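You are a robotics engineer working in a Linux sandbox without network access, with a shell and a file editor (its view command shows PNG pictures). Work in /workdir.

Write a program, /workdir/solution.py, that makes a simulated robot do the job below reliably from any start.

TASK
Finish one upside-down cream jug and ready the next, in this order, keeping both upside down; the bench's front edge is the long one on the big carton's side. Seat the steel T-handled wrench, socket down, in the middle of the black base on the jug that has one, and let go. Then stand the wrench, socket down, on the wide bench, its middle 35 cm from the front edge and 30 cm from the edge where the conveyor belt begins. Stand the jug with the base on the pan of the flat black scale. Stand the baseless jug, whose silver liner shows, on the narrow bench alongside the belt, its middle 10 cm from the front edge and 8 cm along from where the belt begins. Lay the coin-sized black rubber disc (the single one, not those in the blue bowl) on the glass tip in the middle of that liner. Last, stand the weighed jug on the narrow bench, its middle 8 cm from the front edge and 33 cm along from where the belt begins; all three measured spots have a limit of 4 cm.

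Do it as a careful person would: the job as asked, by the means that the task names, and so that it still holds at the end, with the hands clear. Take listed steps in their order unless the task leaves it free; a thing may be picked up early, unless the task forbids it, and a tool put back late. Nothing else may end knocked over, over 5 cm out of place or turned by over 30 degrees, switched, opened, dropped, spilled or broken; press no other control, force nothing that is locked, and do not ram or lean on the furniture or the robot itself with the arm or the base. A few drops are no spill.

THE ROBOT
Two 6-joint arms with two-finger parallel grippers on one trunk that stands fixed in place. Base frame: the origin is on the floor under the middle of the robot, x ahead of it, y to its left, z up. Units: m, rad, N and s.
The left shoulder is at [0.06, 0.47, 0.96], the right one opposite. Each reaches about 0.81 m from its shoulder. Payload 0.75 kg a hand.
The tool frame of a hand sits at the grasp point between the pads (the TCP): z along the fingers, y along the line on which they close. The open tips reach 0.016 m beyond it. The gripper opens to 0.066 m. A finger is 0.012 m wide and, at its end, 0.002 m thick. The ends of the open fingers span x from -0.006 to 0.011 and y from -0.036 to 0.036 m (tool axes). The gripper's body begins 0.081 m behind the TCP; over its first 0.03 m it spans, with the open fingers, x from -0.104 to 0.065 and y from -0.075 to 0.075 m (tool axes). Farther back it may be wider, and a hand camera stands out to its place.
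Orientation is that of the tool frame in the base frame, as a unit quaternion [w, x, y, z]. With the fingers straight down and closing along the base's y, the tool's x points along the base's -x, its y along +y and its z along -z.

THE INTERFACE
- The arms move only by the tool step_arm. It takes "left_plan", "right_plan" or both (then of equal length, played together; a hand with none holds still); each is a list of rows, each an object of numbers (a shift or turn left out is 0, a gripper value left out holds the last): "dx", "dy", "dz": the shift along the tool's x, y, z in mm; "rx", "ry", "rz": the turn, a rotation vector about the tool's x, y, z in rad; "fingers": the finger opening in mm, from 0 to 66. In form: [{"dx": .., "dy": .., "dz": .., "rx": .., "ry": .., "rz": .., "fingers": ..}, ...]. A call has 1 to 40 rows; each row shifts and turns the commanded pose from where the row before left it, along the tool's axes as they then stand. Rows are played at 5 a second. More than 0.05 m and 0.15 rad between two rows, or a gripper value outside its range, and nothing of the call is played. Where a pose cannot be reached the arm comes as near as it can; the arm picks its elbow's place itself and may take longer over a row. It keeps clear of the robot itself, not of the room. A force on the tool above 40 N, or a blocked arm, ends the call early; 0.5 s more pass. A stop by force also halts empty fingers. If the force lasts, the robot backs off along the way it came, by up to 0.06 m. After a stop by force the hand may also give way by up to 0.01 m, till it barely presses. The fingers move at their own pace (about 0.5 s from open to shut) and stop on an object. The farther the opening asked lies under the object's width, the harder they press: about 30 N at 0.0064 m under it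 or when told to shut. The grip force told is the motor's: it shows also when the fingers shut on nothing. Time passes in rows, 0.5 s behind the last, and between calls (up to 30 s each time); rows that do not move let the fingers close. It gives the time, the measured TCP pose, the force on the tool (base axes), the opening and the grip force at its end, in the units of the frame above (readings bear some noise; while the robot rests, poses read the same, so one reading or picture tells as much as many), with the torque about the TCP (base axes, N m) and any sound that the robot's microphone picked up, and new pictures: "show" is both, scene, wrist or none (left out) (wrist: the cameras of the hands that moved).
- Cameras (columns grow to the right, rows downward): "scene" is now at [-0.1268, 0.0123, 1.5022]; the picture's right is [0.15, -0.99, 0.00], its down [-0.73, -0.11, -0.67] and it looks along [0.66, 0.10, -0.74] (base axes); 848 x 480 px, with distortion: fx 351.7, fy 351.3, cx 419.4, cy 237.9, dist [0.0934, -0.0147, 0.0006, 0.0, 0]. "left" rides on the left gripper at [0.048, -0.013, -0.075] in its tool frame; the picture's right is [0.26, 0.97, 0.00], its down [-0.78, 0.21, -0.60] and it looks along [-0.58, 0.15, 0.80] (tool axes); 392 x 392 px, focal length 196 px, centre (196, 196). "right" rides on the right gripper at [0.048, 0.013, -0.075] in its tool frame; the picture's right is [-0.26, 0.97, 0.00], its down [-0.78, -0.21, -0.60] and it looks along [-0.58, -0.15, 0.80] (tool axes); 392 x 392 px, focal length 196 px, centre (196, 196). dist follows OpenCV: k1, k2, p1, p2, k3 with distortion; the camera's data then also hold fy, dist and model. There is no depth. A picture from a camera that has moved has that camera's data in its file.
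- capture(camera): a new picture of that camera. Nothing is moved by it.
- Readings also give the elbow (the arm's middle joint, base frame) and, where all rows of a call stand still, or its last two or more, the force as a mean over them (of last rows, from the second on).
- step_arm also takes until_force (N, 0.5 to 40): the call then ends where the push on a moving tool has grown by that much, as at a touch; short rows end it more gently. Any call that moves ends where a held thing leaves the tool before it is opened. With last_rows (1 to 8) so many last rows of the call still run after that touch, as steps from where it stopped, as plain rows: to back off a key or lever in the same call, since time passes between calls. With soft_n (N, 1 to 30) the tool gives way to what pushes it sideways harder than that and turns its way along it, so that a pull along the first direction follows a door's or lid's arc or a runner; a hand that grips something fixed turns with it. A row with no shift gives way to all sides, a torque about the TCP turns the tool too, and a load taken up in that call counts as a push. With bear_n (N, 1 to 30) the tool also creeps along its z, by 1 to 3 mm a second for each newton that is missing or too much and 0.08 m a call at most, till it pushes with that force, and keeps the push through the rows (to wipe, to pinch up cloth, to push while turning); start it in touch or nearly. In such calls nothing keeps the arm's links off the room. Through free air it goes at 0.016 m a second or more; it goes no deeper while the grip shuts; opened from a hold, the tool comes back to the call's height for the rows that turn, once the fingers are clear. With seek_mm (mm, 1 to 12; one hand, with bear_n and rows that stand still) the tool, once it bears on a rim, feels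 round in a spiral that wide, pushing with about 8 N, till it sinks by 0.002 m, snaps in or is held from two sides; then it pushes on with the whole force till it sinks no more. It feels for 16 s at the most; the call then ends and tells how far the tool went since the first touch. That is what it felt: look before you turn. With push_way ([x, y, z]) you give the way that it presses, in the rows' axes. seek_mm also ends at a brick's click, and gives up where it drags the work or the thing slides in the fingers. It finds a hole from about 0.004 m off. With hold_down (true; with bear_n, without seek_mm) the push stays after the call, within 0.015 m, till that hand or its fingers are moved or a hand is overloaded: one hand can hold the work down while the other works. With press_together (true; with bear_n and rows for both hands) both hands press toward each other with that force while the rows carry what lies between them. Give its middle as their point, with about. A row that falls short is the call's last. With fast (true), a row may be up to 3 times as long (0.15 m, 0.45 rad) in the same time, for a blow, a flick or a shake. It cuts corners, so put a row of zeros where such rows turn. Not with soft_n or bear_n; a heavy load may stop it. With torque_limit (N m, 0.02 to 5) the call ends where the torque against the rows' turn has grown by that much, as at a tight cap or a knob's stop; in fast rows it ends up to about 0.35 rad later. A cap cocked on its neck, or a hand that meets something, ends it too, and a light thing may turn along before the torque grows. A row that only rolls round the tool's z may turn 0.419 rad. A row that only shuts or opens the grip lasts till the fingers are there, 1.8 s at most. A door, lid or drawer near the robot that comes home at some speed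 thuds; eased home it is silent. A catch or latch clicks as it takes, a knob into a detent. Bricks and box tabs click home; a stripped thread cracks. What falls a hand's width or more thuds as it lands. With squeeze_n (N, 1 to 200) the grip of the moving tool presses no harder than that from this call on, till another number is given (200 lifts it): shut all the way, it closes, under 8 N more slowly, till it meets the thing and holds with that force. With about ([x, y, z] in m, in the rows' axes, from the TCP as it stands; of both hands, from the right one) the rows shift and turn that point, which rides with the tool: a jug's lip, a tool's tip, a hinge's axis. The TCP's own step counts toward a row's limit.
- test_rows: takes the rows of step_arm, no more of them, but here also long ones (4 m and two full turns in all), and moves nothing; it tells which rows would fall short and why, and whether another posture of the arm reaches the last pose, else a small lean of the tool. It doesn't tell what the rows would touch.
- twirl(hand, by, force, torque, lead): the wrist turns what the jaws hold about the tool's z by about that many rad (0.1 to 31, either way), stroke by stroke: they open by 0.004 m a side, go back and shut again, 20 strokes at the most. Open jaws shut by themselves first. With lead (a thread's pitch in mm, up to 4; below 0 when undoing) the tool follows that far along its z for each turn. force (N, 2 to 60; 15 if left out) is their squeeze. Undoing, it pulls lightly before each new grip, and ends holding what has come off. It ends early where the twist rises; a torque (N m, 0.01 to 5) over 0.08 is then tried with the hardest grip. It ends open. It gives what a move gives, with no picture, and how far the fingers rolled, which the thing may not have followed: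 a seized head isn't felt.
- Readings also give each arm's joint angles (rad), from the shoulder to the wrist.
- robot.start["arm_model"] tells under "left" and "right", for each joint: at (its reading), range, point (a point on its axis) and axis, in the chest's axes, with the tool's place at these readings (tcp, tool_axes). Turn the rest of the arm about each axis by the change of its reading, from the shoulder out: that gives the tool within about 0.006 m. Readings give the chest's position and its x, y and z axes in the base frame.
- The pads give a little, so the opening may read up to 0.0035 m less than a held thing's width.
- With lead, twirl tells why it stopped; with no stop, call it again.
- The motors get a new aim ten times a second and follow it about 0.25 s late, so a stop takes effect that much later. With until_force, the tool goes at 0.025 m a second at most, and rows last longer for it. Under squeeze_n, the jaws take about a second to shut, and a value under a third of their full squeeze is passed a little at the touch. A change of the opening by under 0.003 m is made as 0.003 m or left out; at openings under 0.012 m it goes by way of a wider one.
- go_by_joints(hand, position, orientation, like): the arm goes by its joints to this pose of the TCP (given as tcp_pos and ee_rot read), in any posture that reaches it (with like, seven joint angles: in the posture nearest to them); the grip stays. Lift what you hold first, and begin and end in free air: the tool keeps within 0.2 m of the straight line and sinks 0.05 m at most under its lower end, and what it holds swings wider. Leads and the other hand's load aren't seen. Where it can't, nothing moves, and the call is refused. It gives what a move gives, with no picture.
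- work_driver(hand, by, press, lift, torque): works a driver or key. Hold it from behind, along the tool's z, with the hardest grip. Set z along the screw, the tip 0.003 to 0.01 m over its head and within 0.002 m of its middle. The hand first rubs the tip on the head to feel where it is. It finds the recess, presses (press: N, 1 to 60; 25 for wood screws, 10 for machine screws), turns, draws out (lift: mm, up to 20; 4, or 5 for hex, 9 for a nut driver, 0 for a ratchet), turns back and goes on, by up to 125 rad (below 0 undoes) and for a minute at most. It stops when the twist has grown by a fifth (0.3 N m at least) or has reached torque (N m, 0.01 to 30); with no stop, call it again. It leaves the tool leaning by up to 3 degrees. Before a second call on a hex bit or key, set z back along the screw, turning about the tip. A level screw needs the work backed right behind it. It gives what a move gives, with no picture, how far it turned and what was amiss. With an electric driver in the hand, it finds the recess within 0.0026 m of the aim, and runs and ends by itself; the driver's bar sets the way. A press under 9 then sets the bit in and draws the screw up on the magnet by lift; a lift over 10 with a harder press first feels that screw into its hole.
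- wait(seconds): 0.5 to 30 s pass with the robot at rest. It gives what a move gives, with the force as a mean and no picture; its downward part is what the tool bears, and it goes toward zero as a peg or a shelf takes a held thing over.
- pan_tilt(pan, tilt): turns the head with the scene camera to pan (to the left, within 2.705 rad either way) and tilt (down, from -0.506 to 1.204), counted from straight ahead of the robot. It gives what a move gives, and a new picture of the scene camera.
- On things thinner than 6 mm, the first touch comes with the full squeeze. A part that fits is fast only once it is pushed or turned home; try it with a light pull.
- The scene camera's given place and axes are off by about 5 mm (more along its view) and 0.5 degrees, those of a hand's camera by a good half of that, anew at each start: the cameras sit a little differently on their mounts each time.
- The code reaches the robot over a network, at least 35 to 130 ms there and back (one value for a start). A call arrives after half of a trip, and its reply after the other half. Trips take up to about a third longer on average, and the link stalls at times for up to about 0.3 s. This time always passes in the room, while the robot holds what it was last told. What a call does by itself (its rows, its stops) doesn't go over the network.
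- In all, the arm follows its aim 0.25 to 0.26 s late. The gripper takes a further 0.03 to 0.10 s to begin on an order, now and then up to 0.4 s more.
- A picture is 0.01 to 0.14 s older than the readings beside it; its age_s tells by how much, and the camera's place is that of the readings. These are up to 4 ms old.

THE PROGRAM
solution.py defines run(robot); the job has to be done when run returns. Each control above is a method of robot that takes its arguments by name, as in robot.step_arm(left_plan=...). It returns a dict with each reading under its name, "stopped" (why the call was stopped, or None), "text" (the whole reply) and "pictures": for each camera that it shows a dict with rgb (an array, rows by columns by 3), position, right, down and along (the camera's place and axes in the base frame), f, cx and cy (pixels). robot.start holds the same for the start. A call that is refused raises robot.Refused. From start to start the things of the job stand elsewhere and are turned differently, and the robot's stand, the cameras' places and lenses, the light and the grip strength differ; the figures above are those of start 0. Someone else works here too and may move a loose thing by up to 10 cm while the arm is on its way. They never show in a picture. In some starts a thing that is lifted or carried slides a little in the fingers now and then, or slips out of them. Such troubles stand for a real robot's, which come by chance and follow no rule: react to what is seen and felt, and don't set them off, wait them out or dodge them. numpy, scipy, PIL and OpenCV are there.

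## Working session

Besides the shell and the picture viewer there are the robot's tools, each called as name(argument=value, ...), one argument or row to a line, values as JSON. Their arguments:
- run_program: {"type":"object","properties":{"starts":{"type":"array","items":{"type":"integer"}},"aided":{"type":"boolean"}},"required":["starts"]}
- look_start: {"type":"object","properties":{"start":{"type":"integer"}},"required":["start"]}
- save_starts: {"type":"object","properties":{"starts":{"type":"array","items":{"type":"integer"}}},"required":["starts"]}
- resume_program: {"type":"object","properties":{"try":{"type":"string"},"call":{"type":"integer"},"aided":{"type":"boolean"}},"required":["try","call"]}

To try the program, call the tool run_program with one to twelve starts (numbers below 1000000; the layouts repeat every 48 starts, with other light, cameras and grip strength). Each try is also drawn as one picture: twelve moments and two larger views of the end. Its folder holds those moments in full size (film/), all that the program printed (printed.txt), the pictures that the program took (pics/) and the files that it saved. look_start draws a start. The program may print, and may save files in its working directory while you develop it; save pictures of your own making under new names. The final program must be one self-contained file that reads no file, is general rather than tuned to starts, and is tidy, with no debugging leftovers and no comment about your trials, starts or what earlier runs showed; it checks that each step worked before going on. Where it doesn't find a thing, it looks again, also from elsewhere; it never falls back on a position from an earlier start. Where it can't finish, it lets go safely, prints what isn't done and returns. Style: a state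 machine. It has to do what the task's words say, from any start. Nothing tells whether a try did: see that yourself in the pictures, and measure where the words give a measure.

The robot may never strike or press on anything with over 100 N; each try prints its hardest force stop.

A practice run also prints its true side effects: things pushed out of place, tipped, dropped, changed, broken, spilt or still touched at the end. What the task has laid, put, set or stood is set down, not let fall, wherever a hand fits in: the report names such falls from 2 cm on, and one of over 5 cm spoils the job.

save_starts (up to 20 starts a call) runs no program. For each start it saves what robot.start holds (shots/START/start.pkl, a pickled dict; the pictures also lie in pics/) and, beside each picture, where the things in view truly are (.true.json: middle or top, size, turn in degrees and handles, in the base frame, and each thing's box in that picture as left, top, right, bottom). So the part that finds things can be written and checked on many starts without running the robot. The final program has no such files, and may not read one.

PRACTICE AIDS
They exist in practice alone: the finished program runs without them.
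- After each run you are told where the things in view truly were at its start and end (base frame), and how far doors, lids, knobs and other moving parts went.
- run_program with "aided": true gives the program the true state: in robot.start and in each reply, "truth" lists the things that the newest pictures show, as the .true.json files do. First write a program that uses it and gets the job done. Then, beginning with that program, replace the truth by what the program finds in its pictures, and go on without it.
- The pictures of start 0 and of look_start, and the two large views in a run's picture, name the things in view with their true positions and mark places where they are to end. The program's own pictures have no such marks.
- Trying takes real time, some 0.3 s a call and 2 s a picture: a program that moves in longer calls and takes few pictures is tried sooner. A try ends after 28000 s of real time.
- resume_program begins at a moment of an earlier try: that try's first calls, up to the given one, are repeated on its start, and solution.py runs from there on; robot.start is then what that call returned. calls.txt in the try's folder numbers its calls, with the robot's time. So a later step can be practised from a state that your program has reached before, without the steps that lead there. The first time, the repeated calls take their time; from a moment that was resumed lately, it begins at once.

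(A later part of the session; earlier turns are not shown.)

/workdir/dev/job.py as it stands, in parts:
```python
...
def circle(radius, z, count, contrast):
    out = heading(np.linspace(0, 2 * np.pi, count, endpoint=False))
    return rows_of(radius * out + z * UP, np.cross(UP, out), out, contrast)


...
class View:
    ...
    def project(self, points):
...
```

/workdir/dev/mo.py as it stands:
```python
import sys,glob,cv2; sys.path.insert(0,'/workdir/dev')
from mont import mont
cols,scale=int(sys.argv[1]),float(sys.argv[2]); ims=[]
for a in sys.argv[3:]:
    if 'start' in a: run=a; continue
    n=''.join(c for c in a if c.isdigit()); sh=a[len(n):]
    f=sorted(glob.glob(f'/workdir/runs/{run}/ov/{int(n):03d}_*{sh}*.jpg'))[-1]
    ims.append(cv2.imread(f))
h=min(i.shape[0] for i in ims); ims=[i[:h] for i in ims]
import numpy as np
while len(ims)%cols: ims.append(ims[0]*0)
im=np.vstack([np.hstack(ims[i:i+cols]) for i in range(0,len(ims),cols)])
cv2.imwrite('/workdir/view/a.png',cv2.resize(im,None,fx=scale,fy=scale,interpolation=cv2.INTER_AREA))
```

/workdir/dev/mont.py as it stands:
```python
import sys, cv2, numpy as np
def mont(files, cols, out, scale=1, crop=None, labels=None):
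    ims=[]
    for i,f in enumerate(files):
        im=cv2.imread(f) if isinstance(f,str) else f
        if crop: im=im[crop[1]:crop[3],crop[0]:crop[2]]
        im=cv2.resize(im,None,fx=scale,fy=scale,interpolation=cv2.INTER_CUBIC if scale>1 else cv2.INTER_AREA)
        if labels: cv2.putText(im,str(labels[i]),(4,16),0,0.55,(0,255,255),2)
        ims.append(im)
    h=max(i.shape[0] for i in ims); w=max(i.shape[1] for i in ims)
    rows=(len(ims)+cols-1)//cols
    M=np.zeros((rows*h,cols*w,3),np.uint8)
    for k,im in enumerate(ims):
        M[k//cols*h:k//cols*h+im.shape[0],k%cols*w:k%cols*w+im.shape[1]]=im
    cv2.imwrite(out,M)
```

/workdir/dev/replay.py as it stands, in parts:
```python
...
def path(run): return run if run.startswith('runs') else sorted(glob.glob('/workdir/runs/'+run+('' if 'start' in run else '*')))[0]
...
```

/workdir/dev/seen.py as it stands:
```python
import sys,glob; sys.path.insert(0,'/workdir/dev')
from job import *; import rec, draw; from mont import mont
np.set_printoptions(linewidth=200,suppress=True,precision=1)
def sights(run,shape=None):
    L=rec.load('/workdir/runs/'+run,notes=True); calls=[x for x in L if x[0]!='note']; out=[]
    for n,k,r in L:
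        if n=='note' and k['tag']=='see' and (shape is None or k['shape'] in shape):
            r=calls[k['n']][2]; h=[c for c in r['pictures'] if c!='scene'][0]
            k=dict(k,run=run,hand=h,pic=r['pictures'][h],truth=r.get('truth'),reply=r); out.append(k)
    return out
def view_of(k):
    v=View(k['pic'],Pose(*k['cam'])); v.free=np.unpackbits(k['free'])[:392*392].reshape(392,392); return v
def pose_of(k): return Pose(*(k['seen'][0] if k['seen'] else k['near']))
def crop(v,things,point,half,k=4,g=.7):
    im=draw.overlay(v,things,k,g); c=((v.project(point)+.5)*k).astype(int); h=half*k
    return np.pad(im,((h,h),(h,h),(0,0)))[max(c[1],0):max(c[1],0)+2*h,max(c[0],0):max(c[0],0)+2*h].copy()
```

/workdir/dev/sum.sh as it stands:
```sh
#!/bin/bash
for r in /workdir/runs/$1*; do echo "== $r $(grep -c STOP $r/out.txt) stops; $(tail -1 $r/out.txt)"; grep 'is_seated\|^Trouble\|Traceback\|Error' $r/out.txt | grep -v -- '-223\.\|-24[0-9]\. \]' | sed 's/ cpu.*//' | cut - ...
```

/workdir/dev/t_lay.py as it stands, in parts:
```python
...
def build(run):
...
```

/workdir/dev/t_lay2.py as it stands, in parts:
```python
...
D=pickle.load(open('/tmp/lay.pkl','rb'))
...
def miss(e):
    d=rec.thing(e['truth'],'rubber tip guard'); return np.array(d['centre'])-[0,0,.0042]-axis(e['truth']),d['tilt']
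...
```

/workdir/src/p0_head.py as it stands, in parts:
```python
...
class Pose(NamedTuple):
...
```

```bash
cd /workdir; dev/sum.sh 049 | cut -c1-170; grep -v ' S \|by_joints' runs/049_start97/out.txt | cut -c1-170 | sed -n '/lay_disc/,/stand_weighed/p' | head -90
```

```text
== /workdir/runs/049_start101 1 stops; calls 227 clock 476.5
  #47-48 is_seated True true [0.2 1.5 0. ] t0 dyaw 1.0
  #191-192 is_seated True true [-0.4 -0.6  1. ] t0 dyaw -35.0
#226 look_over t=475.0 socket w [616. 349. 756.] y-139 t0 z0.72; based va [ 337. -274.  841.] y77 t0 z0.72; baseless [332. -44. 841.] y-167 t0 z0.72; rubber t [356. -39. 
== /workdir/runs/049_start108 0 stops; calls 238 clock 463.0
  #53-54 is_seated True true [0.2 0.5 0. ] t0 dyaw -1.0
  #203-204 is_seated True true [-0.   0.1  1. ] t0 dyaw -42.0
#237 look_over t=461.7 socket w [699. 293. 756.] y-75 t0 z0.72; based va [ 428. -312.  841.] y64 t0 z0.72; baseless [452. -64. 841.] y-2 t0 z0.72; rubber t [427. -63. 948
== /workdir/runs/049_start109 0 stops; calls 265 clock 513.5
  #59-60 is_seated True true [-0.8  0.5  0. ] t0 dyaw -1.0
  #208-209 is_seated False true [2. 1. 6.] t23 dyaw 34.0
  #230-231 is_seated True true [-1.  0.  1.] t0 dyaw 38.0
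#264 look_over t=512.0 socket w [598. 293. 756.] y-109 t0 z0.72; based va [ 333. -320.  841.] y69 t0 z0.72; baseless [337. -91. 841.] y-180 t0 z0.72; rubber t [361. -91. 
== /workdir/runs/049_start111 0 stops; calls 286 clock 502.5
  #60-61 is_seated True true [0.2 1.5 0. ] t0 dyaw 0.0
  #249-250 is_seated True true [-0.1 -0.4  1. ] t0 dyaw 20.0
#285 look_over t=501.2 socket w [648. 397. 756.] y-4 t0 z0.72; based va [ 388. -225.  841.] y78 t0 z0.72; baseless [420.  23. 841.] y6 t0 z0.72; rubber t [395.  20. 948.]
== /workdir/runs/049_start116 0 stops; calls 315 clock 594.6
  #91-92 is_seated True true [1.2 0.5 0. ] t0 dyaw 1.0
  #255-256 is_seated False true [-2.2 -4.5  6. ] t25 dyaw 16.0
  #278-279 is_seated True true [0.8 0.5 1. ] t0 dyaw 11.0
#314 look_over t=593.1 socket w [706. 343. 756.] y-106 t0 z0.72; based va [ 435. -271.  841.] y69 t0 z0.72; baseless [453. -36. 841.] y8 t0 z0.72; rubber t [429. -39. 948
== /workdir/runs/049_start123 0 stops; calls 308 clock 577.8
  #52-53 is_seated True true [-0.8  0.5  0. ] t0 dyaw 0.0
Trouble while laying the disc on the glass tip: the disc is not where it was.
Trouble while laying the disc on the glass tip: the disc has slipped from the fingers.
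  #255-256 is_seated False true [2.3 2.  6. ] t23 dyaw 39.0
  #272-273 is_seated True true [-0.7 -1.   1. ] t0 dyaw 40.0
#307 look_over t=576.3 socket w [654. 300. 756.] y-103 t0 z0.72; based va [ 389. -322.  841.] y64 t0 z0.72; baseless [415. -81. 841.] y-21 t0 z0.72; rubber t [391. -73. 9
== /workdir/runs/049_start56 1 stops; calls 247 clock 529.1
  #53-54 is_seated True true [1.2 1.5 0. ] t0 dyaw -1.0
Trouble while standing the jug with the base on the scale: the right arm was stopped: stopped in row 6 (right hand): the held thin
  #211-212 is_seated True true [ 0.1 -0.4  1. ] t0 dyaw 32.0
#246 look_over t=527.7 socket w [649. 307. 756.] y-103 t0 z0.72; based va [ 384. -312.  841.] y66 t0 z0.72; baseless [378. -69. 841.] y174 t0 z0.72; rubber t [403. -72. 9
== /workdir/runs/049_start97 0 stops; calls 370 clock 642.5
  #87-88 is_seated True true [0.2 2.5 0. ] t0 dyaw 0.0
Trouble while laying the disc on the glass tip: the disc is not where it was.
  #288-289 is_seated False true [5.3 4.  5. ] t25 dyaw 11.0
  #311-312 is_seated False true [-2.6  9.6  4. ] t24 dyaw -23.0
  #334-335 is_seated True true [ 0.4 -0.4  1. ] t0 dyaw -22.0
#369 look_over t=641.2 socket w [651. 406. 756.] y-125 t0 z0.72; based va [ 389. -221.  841.] y72 t0 z0.72; baseless [410.  23. 841.] y13 t0 z0.72; rubber t [386.  17. 94
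#223 lay_disc t=406.9 socket w [651. 406. 756.] y-125 t0 z0.72; based va [ 545. -105.  859.] y80 t0 z0.738; baseless [410.  23. 841.] y14 t0 z0.72; rubber t [ 380. -160. 
  #223-223 is_seated False true [  -5.7 -177.  -223. ] t0 dyaw 31.0 cpu 0.0
  #224-224 choose right z [0.11, 0.42, -0.9] p [ 371.4 -152.   737.9] q [ 39.4  34.4 112.8  44.8  19.9 -76.3] dyaw -15 q [56.7 32.7 64.   2.6 60.4 -4.1] cpu 0.1
  #226 find H Disc 1.00/43 [ 384.  -155.5  731.9] yaw 0.0 tilt [ 2.9 -0.9] d [ 7.4  8.7 13.1]
  #228 find H Disc NONE near [ 383.9 -155.6  731.9] 
Trouble while laying the disc on the glass tip: the disc is not where it was.
#228 let_go t=418.2 
#231 lay_disc t=423.0 socket w [651. 406. 756.] y-125 t0 z0.72; based va [ 545. -105.  859.] y80 t0 z0.738; baseless [410.  23. 841.] y14 t0 z0.72; rubber t [ 374. -103. 
  #231-231 is_seated False true [ -11.7 -120.  -223. ] t0 dyaw -40.0 cpu 0.0
  #233-233 choose right z [-0.0, 0.56, -0.83] p [364.8 -97.6 737.7] q [  41.    39.4  105.6   61.8   27.4 -103.3] dyaw -30 q [56.4 26.9 76.5  3.9 45.3 -5.5] cpu 0.2
  #235 find H Disc 1.00/43 [380.  -96.1 735.2] yaw 0.0 tilt [ 4.8 -0.3] d [2.6 2.2 3.3]
  #237 find H Disc 1.00/76 [ 380.1 -101.6  729.1] yaw 0.0 tilt [ 4.8 -0. ] d [ 0.2 -5.5 -6.1]
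  #239 find H Disc 0.98/87 [ 382.1 -107.3  726.4] yaw 0.0 tilt [ 0.7 -0.8] d [ 1.9  0.7 -0.4]
  #244 find H Disc 0.99/90 [ 382.3 -107.1  725.9] yaw 0.0 tilt [0.2 0.1] d [ 0.9  0.8 -0.2]
  #238-244 straddle_disc [0.2 0.9 0.1] cpu 0.1
  #233-245 take w 22.9 off [ 17.6 -11.9   6. ] skew [0.4 2.9 0.1] held-nominal [0.1 0.1 1.4] cpu 0.3
  #247 held H Disc 0.89/64 [ 379.4 -108.8  755.4] yaw -0.3 tilt [-0.  -0.1] d [-0.5 -0.3 -0.7]
  #246-247 check_load w 22.9 rubber t [ 372. -104.  753.] y-74 t0 z0.749 cpu 0.0
  #249 held H Disc 0.90/66 [ 395.3   13.7 1006.1] yaw -30.4 tilt [-0.7  0.3] d [ 0.6  0.5 -0.5]
  #249-249 check_load w 23.0 rubber t [ 394.   21. 1009.] y-106 t2 z1.004 cpu 0.0
  #249 find H BaselessJug 0.67/106 [371.    0.9 722.7] yaw 6.1 tilt [-1.9  3.3] d [-9.3 -4.1 -3.7]
  #248-249 compare est [ 7.8  3.2 61.6] [ 2.6 -1.8  6.8] true [ 8.3  4.  62. ] t2 dyaw 15.0 cpu 4.5
  #251 held H Disc 0.92/67 [389.1   9.4 981.2] yaw -37.4 tilt [-0.2  0.2] d [-0. -0. -0.]
  #251-251 check_load w 23.0 rubber t [387.  16. 984.] y-112 t1 z0.98 cpu 0.0
  #251 find H BaselessJug 0.59/95 [387.5   8.7 720.8] yaw 6.2 tilt [-0.6  0.5] d [ 1.3  0.6 -1. ]
  #250-251 compare est [-0.7 -2.2 37.5] [-0.3  0.  -0.1] true [ 1.3 -1.  37. ] t1 dyaw 9.0 cpu 0.2
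  #254 held H Disc 0.93/68 [388.3  10.7 957.5] yaw -37.2 tilt [-0.2 -0. ] d [-0. -0. -0.]
  #254-254 check_load w 23.0 rubber t [386.  18. 960.] y-112 t1 z0.956 cpu 0.0
  #254 find H BaselessJug 0.64/71 [388.2   8.9 721.2] yaw 6.2 tilt [-0.6  0.4] d [0.6 0.3 0.4]
  #253-254 compare est [-2.1 -1.2 13.4] [-0.1 -0.2  0.1] true [ 0.3  1.  13. ] t1 dyaw 9.0 cpu 0.1
  #254-261 inch [ 2.1  1.2 -0. ] lead [ 1.6 18.6  0.2 -1.4  0.9  2.1] cpu 0.0
  #262 held H Disc 0.93/68 [390.5  12.1 956.7] yaw -37.3 tilt [ 0.4 -0.3] d [-0. -0. -0.]
  #262-262 check_load w 23.0 rubber t [388.  19. 959.] y-112 t1 z0.955 cpu 0.0
  #262 find H BaselessJug 0.65/70 [388.3   8.8 721.2] yaw 6.2 tilt [-0.6  0.4] d [-0.1  0.   0. ]
  #261-262 compare est [ 0.2  0.1 12.5] [ 0.5 -0.   0. ] true [ 2.3  2.  12. ] t1 dyaw 9.0 cpu 0.1
  #262-284 inch [ -0.2  -0.1 -10.5] lead [ 5.2 33.  13.3 -1.9 12.5 10.1] cpu 0.1
#288 lay_disc t=504.3 socket w [651. 406. 756.] y-125 t0 z0.72; based va [ 545. -105.  859.] y80 t0 z0.738; baseless [410.  23. 841.] y14 t0 z0.72; rubber t [391.  21. 95
  #289 find H BaselessJug 0.55/101 [387.3  10.7 720.2] yaw 6.2 tilt [0.  0.2] d [-1.8 -1.  -0.9]
  #289 rest H Disc 0.78/59 [392.7  15.3 948.3] yaw -38.8 tilt [-16.3  21.3] d [5.3 5.4 4.8]
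  #288-289 is_seated False true [5.3 4.  5. ] t25 dyaw 11.0 cpu 0.2
  #289-289 choose left z [0.26, -0.35, -0.9] p [374.9  23.3 958.9] q [55.8 23.2 80.6 -3.3 51.9  8.1] dyaw 0 q [55.8 23.2 80.6 -3.3 51.9  8.1] cpu 0.0
  #292 find H BaselessJug 0.69/107 [382.8  16.2 717.3] yaw 5.9 tilt [-1.2  1.1] d [-0.2 -0.9 -4.5]
  #294 find H BaselessJug 0.57/111 [389.1  23.3 717.9] yaw 5.9 tilt [-0.   0.1] d [-0.3 -0.5  1.1]
  #296 find H BaselessJug 0.57/116 [389.5  22.8 718.5] yaw 5.9 tilt [-0.1 -0. ] d [-0.2 -0.2  0.6]
  #301 find H BaselessJug 0.57/68 [388.2  24.3 719.3] yaw 5.9 tilt [1.  1.3] d [ 4.3 -3.3  0.7]
  #306 find H BaselessJug 0.66/78 [387.3  24.5 718.8] yaw 5.9 tilt [0.7 1. ] d [-1.9  1.6 -0.5]
  #295-306 straddle_disc [-1.3  2.1  0.1] cpu 0.3
#311 lay_disc t=540.7 socket w [651. 406. 756.] y-125 t0 z0.72; based va [ 545. -105.  859.] y80 t0 z0.738; baseless [410.  23. 841.] y13 t0 z0.72; rubber t [383.  27. 95
  #312 find H BaselessJug 0.62/113 [387.3  23.2 717.9] yaw 5.9 tilt [0.  0.7] d [-1.4  1.7 -0.9]
  #312 rest H Disc 0.78/59 [387.3  31.  945.2] yaw 36.1 tilt [-22.1  -9.5] d [-3.4  8.6  4.2]
  #311-312 is_seated False true [-2.6  9.6  4. ] t24 dyaw -23.0 cpu 0.2
  #312-312 choose right z [0.4, 0.17, -0.9] p [377.4  23.  958.9] q [ 62.   33.6  63.6 -16.   62.3  44.2] dyaw 0 q [ 62.   33.6  63.6 -16.   62.3  44.2] cpu 0.0
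  #315 find H BaselessJug 0.68/101 [379.5   1.6 714. ] yaw 6.0 tilt [-1.4  0.8] d [-5.1 -3.1 -6.3]
  #317 find H BaselessJug 0.61/122 [383.    9.6 717.9] yaw 6.1 tilt [-0.4  0.3] d [-0.4  1.1  2. ]
  #319 find H BaselessJug 0.62/125 [382.8  10.4 718.3] yaw 6.1 tilt [-0.2  0.3] d [-0.1 -0.1  0.5]
  #324 find H BaselessJug 0.58/68 [383.3   9.2 719. ] yaw 6.1 tilt [-0.4  1. ] d [ 3.2 -0.2  0.7]
  #329 find H BaselessJug 0.68/82 [382.9   9.7 719.3] yaw 6.1 tilt [-0.3  1.2] d [0.5 0.2 0.2]
  #318-329 straddle_disc [-1.7 -0.6 -0.2] cpu 0.3
#334 lay_disc t=577.7 socket w [651. 406. 756.] y-125 t0 z0.72; based va [ 545. -105.  859.] y80 t0 z0.738; baseless [410.  23. 841.] y13 t0 z0.72; rubber t [386.  17. 94
  #335 find H BaselessJug 0.68/130 [382.7   9.8 718.2] yaw 6.1 tilt [-0.3  0.3] d [-4.1 -0.  -1. ]
  #335 rest H Disc 1.00/77 [384.7  10.4 941.5] yaw 113.4 tilt [ 0.  -0.6] d [ 0.9 -0.5  0.3]
  #334-335 is_seated True true [ 0.4 -0.4  1. ] t0 dyaw -22.0 cpu 0.1
#335 stand_weighed t=578.5 socket w [651. 406. 756.] y-125 t0 z0.72; based va [ 545. -105.  859.] y80 t0 z0.738; baseless [410.  23. 841.] y13 t0 z0.72; rubber t [386.  1
```

```bash
cd /workdir && ./py dev/mo.py 2 2 049_start97 249BaselessJug 251BaselessJug 262BaselessJug 289BaselessJug 2>&1 | tail -3; ./py /tmp/dw.py 2>&1 | tail -14 | cut -c1-200
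```

```text
042_55 w 24.1 [24.1] 24.1 tilt [3, 7] [2] err [-0.6 -0.3 -0.5]  seat True [ 0.  -0.6  1. ] t0
042_56 w 25.2 [23.5] 23.5 tilt [1] [1] err None  LOSTrow 33 seat False [ -41.   -74.9 -223. ] t0
042_57 w 23.8 [23.8] 23.8 tilt [0, 8] [1] err [-0.2 -0.1 -0.6]  seat True [ 0.3 -1.   1. ] t0
042_58 w 23.1 [23.1] 23.1 tilt [2, 2] [0] err [-1.1 -1.4  0.8]  seat False [-2.5 -1.8  6. ] t23
042_63 w 23.8 [23.8] 23.8 tilt [1, 9] [1] err [ 0.1 -0.7 -0.4]  seat True [-0.5  0.   1. ] t0
049_101 w 23.8 [23.8] 23.8 tilt [1, 2] [1] err [-0.8  0.  -0.5]  seat True [-0.4 -0.6  1. ] t0
049_108 w 23.7 [23.7] 23.7 tilt [1, 5] [3] err [ 1.9  0.5 -1. ]  seat True [-0.   0.1  1. ] t0
049_109 w 23.0 [23.0] 23.0 tilt [1, 3] [1] err [ 0.9  0.  -1.3]  seat False [2. 1. 6.] t23
049_111 w 24.1 [24.1] 24.1 tilt [0, 1] [1] err [-0.5 -0.7 -0.3]  seat True [-0.1 -0.4  1. ] t0
049_116 w 23.8 [23.8] 23.8 tilt [0, 4] [1] err [-1.1 -1.7  0.9]  seat False [-2.2 -4.5  6. ] t25
049_123 w 31.0 [] 31.0 tilt [] [] err None  seat False [ -56.7 -245.  -223. ] t0
049_123 w 22.1 [22.1] 22.1 tilt [1, 1] [8] err [ 1.6  0.5 -3.3]  seat False [2.3 2.  6. ] t23
049_56 w 23.8 [24.1] 24.1 tilt [2, 2] [1] err [-0.3  0.3 -0.5]  seat True [ 0.1 -0.4  1. ] t0
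049_97 w 22.9 [22.9] 23.0 tilt [0, 2] [1] err [ 2.1  1.9 -0.5]  seat False [5.3 4.  5. ] t25
```

View /workdir/view/a.png

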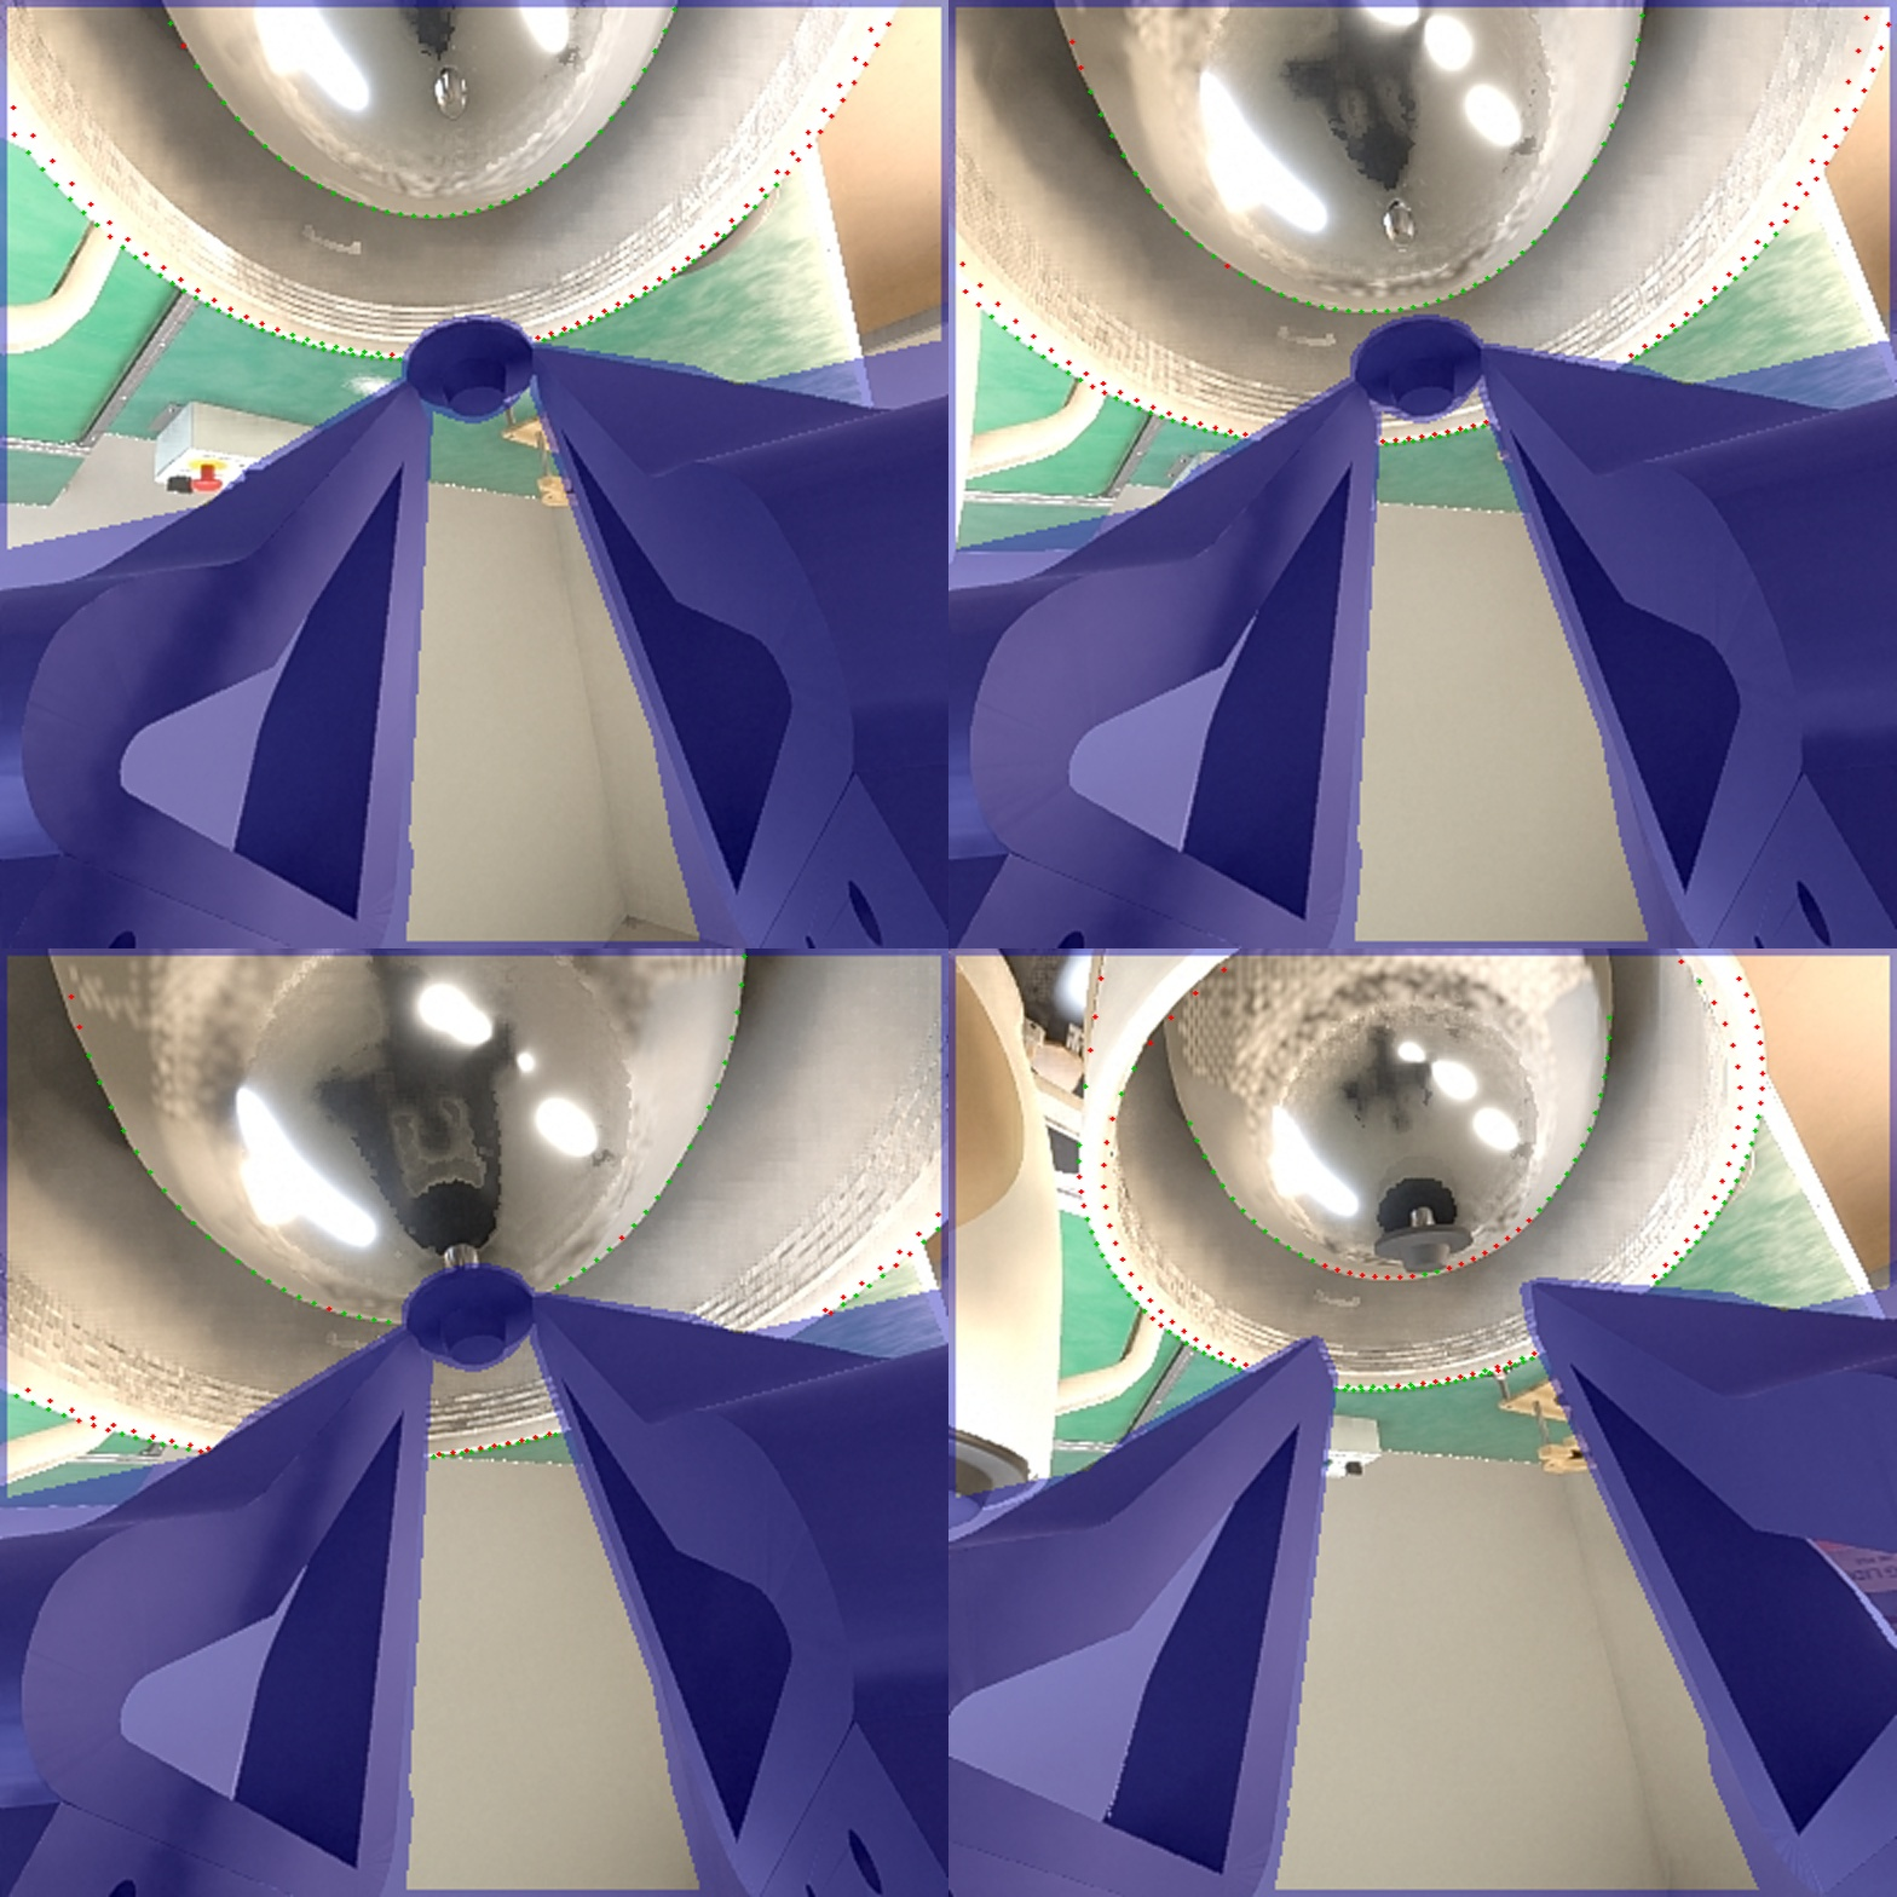

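```bash
cd /workdir && cat dev/t_lay.py; echo ------; cat dev/t_lay2.py; echo -----; cat dev/t_lay5.py | head -40; sed -n '/^class BaselessJug/,/^class Wrench/p' src/p1*.py; sed -n '1,68p' src/p1*.py
```

```text
import sys,glob,pickle,io,contextlib,os
from seen import *
import replay as rp
def build(run):
    L=rec.load('/workdir/runs/'+run,notes=True); calls=[x for x in L if x[0]!='note']
    m=rp.module('runs/'+run); F=rp.Fake(calls,40); J=m.Job(F)
    with contextlib.redirect_stdout(io.StringIO()):
        try: J.prepare()
        except BaseException as e: print('prep',e,file=sys.stderr)
    out=[]; cur=None; lastfind=None
    for n,k,r in L:
        if n!='note' or k['tag']!='see' or k['state']!='lay_disc': continue
        r=calls[k['n']][2]; h=[c for c in r['pictures'] if c!='scene'][0]
        if J.arms[h].mount is None: continue
        e=dict(k,pic=r['pictures'][h],w=r[h+'_gripper_width'],F=r[h+'_grip_force'],truth=r['truth'],mount=tuple(J.arms[h].mount),hand=h)
        if k['how']=='find' and k['shape']=='Disc': lastfind=e; cur=None
        elif k['how']=='held':
            if cur is None: cur=dict(run=run,before=lastfind,steps=[]); out.append(cur)
            cur['steps'].append(e)
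        elif k['how']=='find' and cur and cur['steps'][-1]['n']==k['n']: cur['steps'][-1]['jug']={x:k[x] for x in ('seen','near','free')}
    return out
if __name__=='__main__':
    D=[]
    for d in sorted(glob.glob('/workdir/runs/03[5-9]_start*')+glob.glob('/workdir/runs/04[0-2]_start*')):
        try: D+=build(os.path.basename(d))
        except Exception as e: print(d,repr(e))
    pickle.dump(D,open('/tmp/lay.pkl','wb')); print(len(D))
------
import pickle
from seen import *
D=pickle.load(open('/tmp/lay.pkl','rb'))
def tool_of(e): return Pose(*e['cam'])@Pose(*e['mount']).inverse()
def axis(T):
    b=rec.thing(T,'baseless vacuum jug'); t=rec.thing(T,'glass tip of the liner')
    a=upright(b['centre'],np.radians(b['yaw'])).put(np.array([-.025,0,-.121]))
    if t and length(np.array(t['top'])[:2]-a[:2])<.003: a[:2]=(a[:2]+t['top'][:2])/2
    return np.r_[a[:2],.943]
def miss(e):
    d=rec.thing(e['truth'],'rubber tip guard'); return np.array(d['centre'])-[0,0,.0042]-axis(e['truth']),d['tilt']
def hovers(c):
    out=[]
    for e in c['steps']:
        try: m,t=miss(e)
        except Exception: continue
        if 'jug' in e and e['jug']['seen'] and .008<m[2]<.022 and t<6: out.append((e,m))
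    return out
if __name__=='__main__':
  R=[]
  for c in D:
    H=hovers(c)
    if not H or not c['before'] or not c['before']['seen']: continue
    p0=tool_of(c['before']).local(c['before']['seen'][0][0]); est=[];tru=[]
    for e,m in H:
        T=tool_of(e); seat=Pose(*e['jug']['seen'][0]).put(.223*UP)
        est.append(T.local(e['seen'][0][0])); tru.append(T.local(seat+m))
    est,tru=np.mean(est,0),np.mean(tru,0); ray=unit(tru-e['mount'][0]); err=est-tru
    R.append(np.r_[p0,est,tru,err@ray,e['w']]*1000)
    print(c['run'].replace('start',''),len(H),'p0',p0*1000,'est',est*1000,'true',tru*1000,'ray %.1f'%(err@ray*1000),'rest',(err-ray*(err@ray))*1000,'w %.1f'%(e['w']*1000),'sh %.2f %.2f'%(e['seen'][1],e['jug']['seen'][1]))
  R=np.array(R); np.set_printoptions(precision=2)
  for n,x in (('p0-true',R[:,:3]-R[:,6:9]),('est-true',R[:,3:6]-R[:,6:9]),('true',R[:,6:9])): print(n,np.median(x,0),x.std(0),1.48*np.median(np.abs(x-np.median(x,0)),0))
-----
from t_lay3 import *
S=[]
for c,H,up in items():
    e,m=H[-1]; v=view_of(dict(e,free=e['jug']['free'])); S.append((v,Pose(*e['jug']['seen'][0]),Pose(*e['jug']['near'])))
def residuals():
    out={}
    for v,P,near in S:
        sh=BaselessJug(); eye=P.local(v.pose.p); rows=sh.outline(eye); px,nm=v.lay(rows,P); off,tr=v.edges(px,nm,rows[:,9:],2.5)
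        depth=length(rows[:,:3]-eye)/196*1000
        for r,o,t,d,s in zip(rows,off,tr,depth,v.sees(px)):
            if not s: continue
            kind='liner' if r[2]<.225 and length(r[:2])<.066 else 'bore' if abs(length(r[:2])-Jug.BORE)<.0012 and r[2]>.235 else 'rim' if r[2]>.235 else 'other'
            a=int(abs(np.degrees(wrap(bearing(r[:3])-bearing(eye))))//30*30)
            out.setdefault((kind,a),[]).append((o*d,t))
    for k in sorted(out):
        x=np.array(out[k]); g=x[x[:,1]>.5,0]
        if len(g)>20: print(k,len(x),len(g),'%.2f %.2f'%(np.median(g),1.48*np.median(abs(g-np.median(g)))))
residuals()
class BaselessJug(Jug):
    SEAT, LIP = 0.223, 0.007   # the height of the liner's dome, and of the glass tip over it
    LINER = np.array([0.0633, 0.0633, 0.0445])

    def round_outline(self, eye):
        bore = circle(self.BORE - self.flare(eye), self.top, self.dense(40, eye), DARK)
        return np.vstack([super().round_outline(eye), bore])

    @classmethod
    def dome(cls, radius):
        """The height of the liner at a distance from the axis, counted from its top."""
        wide, _, high = cls.LINER
        return high * (np.sqrt(1 - np.minimum(radius / wide, 1) ** 2) - 1)

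    def liner(self, eye):
        """The dome's outline, as far as it shows through the opening."""
        rows = egg((self.SEAT - self.LINER[2]) * UP, self.LINER, eye, self.dense(36, eye), ANY)
        opening = rows[:, :3] + (eye - rows[:, :3]) * (self.top - rows[:, 2:3]) / (eye[2] - rows[:, 2:3])
        return rows[(length(opening[:, :2]) < self.BORE - 0.004) & (rows[:, 2] > 0.185)]

    def outline(self, eye, round_part=True, turning_part=True):
        near = round_part and length(eye - self.top * UP) < 0.35
        return np.vstack([super().outline(eye, round_part, turning_part), self.liner(eye) if near else NO_OUTLINE])

    def has_colour(self, view, pose):
        return self.darkness(view, pose) < 0.9


class Wrench(Shape):


# ---------------------------------------------------------------- the things' shapes
# An outline is a table of rows: point, tangent, outward direction, and how the logarithms of red,
# green and blue change on the way out.

CREAM, BRIGHT, DARK, ANY = (-1.2, 0.0, 0.9), (-0.6, -0.4, 0.0), (0.3, 0.7, 0.0), (0.0, 0.0, 0.0)
ON_GREEN, LIT_CREAM = (-0.6, 1.0, 0.0), (-1.1, 0.0, 0.3)
NO_OUTLINE = np.zeros((0, 12))


def rows_of(points, tangents, outward, contrast):
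    return np.hstack([np.broadcast_to(part, (len(points), np.shape(part)[-1]))
                      for part in (points, tangents, outward, contrast)])


def circle(radius, z, count, contrast):
    out = heading(np.linspace(0, 2 * np.pi, count, endpoint=False))
    return rows_of(radius * out + z * UP, np.cross(UP, out), out, contrast)


def segment(a, b, outward, count, contrast):
    return rows_of(np.linspace(a, b, count), unit(np.subtract(b, a)), outward, contrast)


def rectangle(middle, half_x, half_y, rounding, count, contrast):
    sides = [(s * AHEAD, half_x, LEFT * (half_y - rounding)) for s in (1, -1)]
    sides += [(s * LEFT, half_y, AHEAD * (half_x - rounding)) for s in (1, -1)]
    return np.vstack([segment(middle + out * half - span, middle + out * half + span, out, count, contrast)
                      for out, half, span in sides])


def flanks(z, radius, eye, contrast):
    """The two side lines of an upright body of revolution, as seen from the eye."""
    slope = np.gradient(radius, z)
    cosine = (radius + slope * (eye[2] - z)) / length(eye[:2])
    keep = np.tile(np.abs(cosine) < 0.97, 2)
    half = np.arccos(np.clip(cosine, -1, 1))
    out = heading(bearing(eye) + np.r_[half, -half])
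    points = np.tile(radius, 2)[:, None] * out + np.tile(z, 2)[:, None] * UP
    normal = out - np.tile(slope, 2)[:, None] * UP
    return rows_of(points, unit(np.cross(normal, eye - points)), normal, contrast)[keep]


def tube(path, half_width, half_depth, eye, contrast):
    """The two side lines of a bar whose path lies in the x-z plane; its width lies along y."""
    along = unit(np.gradient(path, axis=0))
    across, out = np.cross(along, LEFT), unit(np.cross(along, eye - path))
    wide, deep = half_width * out[:, 1:2], half_depth * (out * across).sum(1, keepdims=True)
    reach = (half_width * wide * LEFT + half_depth * deep * across) / np.hypot(wide, deep)
    return np.vstack([rows_of(path + s * reach, along, s * out, contrast) for s in (1, -1)])


def egg(middle, half_axes, eye, count, contrast):
    """The outline of an ellipsoid."""
    sight = (eye - middle) / half_axes
    first, angles = unit(np.cross(sight, [0.6, 0.8, 0.0])), np.linspace(0, 2 * np.pi, count, endpoint=False)[:, None]
    out = np.cos(angles) * first + np.sin(angles) * np.cross(unit(sight), first)
    points = sight / (sight @ sight) + out * np.sqrt(max(1 - 1 / (sight @ sight), 0))
    tangents = unit(np.cross(sight, out) * half_axes)
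    return rows_of(middle + points * half_axes, tangents, unit(points / half_axes), contrast)


def cylinder_gap(points, radius, low, high):
    side, end = length(points[..., :2]) - radius, np.maximum(points[..., 2] - high, low - points[..., 2])
    return np.where((side > 0) & (end > 0), np.hypot(side, end), np.maximum(side, end))
```

```bash
cd /workdir && cat > dev/t_tip.py <<'EOF'
from t_lay2 import *
import t_lay,glob,os
if not any(c['run'].startswith('049') for c in D):
    for d in sorted(glob.glob('/workdir/runs/049_start*')): D+=t_lay.build(os.path.basename(d))
    pickle.dump(D,open('/tmp/lay.pkl','wb'))
def looks(c,lo,hi):
    for e in c['steps']:
        try: m,t=miss(e)
        except Exception: continue
        if 'jug' in e and e['jug']['seen'] and lo<m[2]<hi: yield e,m
if __name__=='__main__':
    tiles=[]
    for c in D[-32:]:
        for e,m in list(looks(c,.03,.052))[:1]:
            v=view_of(dict(e,free=e['jug']['free'])); P=Pose(*e['jug']['seen'][0])
            a=v.project(P.put(np.array([[0,0,.223],[0,0,.230]]))); x,y=a.mean(0).round().astype(int)
            t=cv2.resize(np.pad(v.rgb,((20,20),(20,20),(0,0)))[y:y+40,x:x+40],None,fx=6,fy=6,interpolation=cv2.INTER_CUBIC)
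            for p in a: cv2.circle(t,tuple(((p-[x-20,y-20]+.5)*6).astype(int).tolist()),2,(255,0,0),-1)
            cv2.putText(t,c['run'].replace('start',''),(2,14),0,.5,(0,255,0),1); tiles.append(t)
    tiles+=[tiles[0]*0]*(-len(tiles)%7)
    cv2.imwrite('view/a.png',np.vstack([np.hstack(tiles[i:i+7]) for i in range(0,len(tiles),7)])[...,::-1])
EOF
./py dev/t_tip.py
```

```text
(no output)
```

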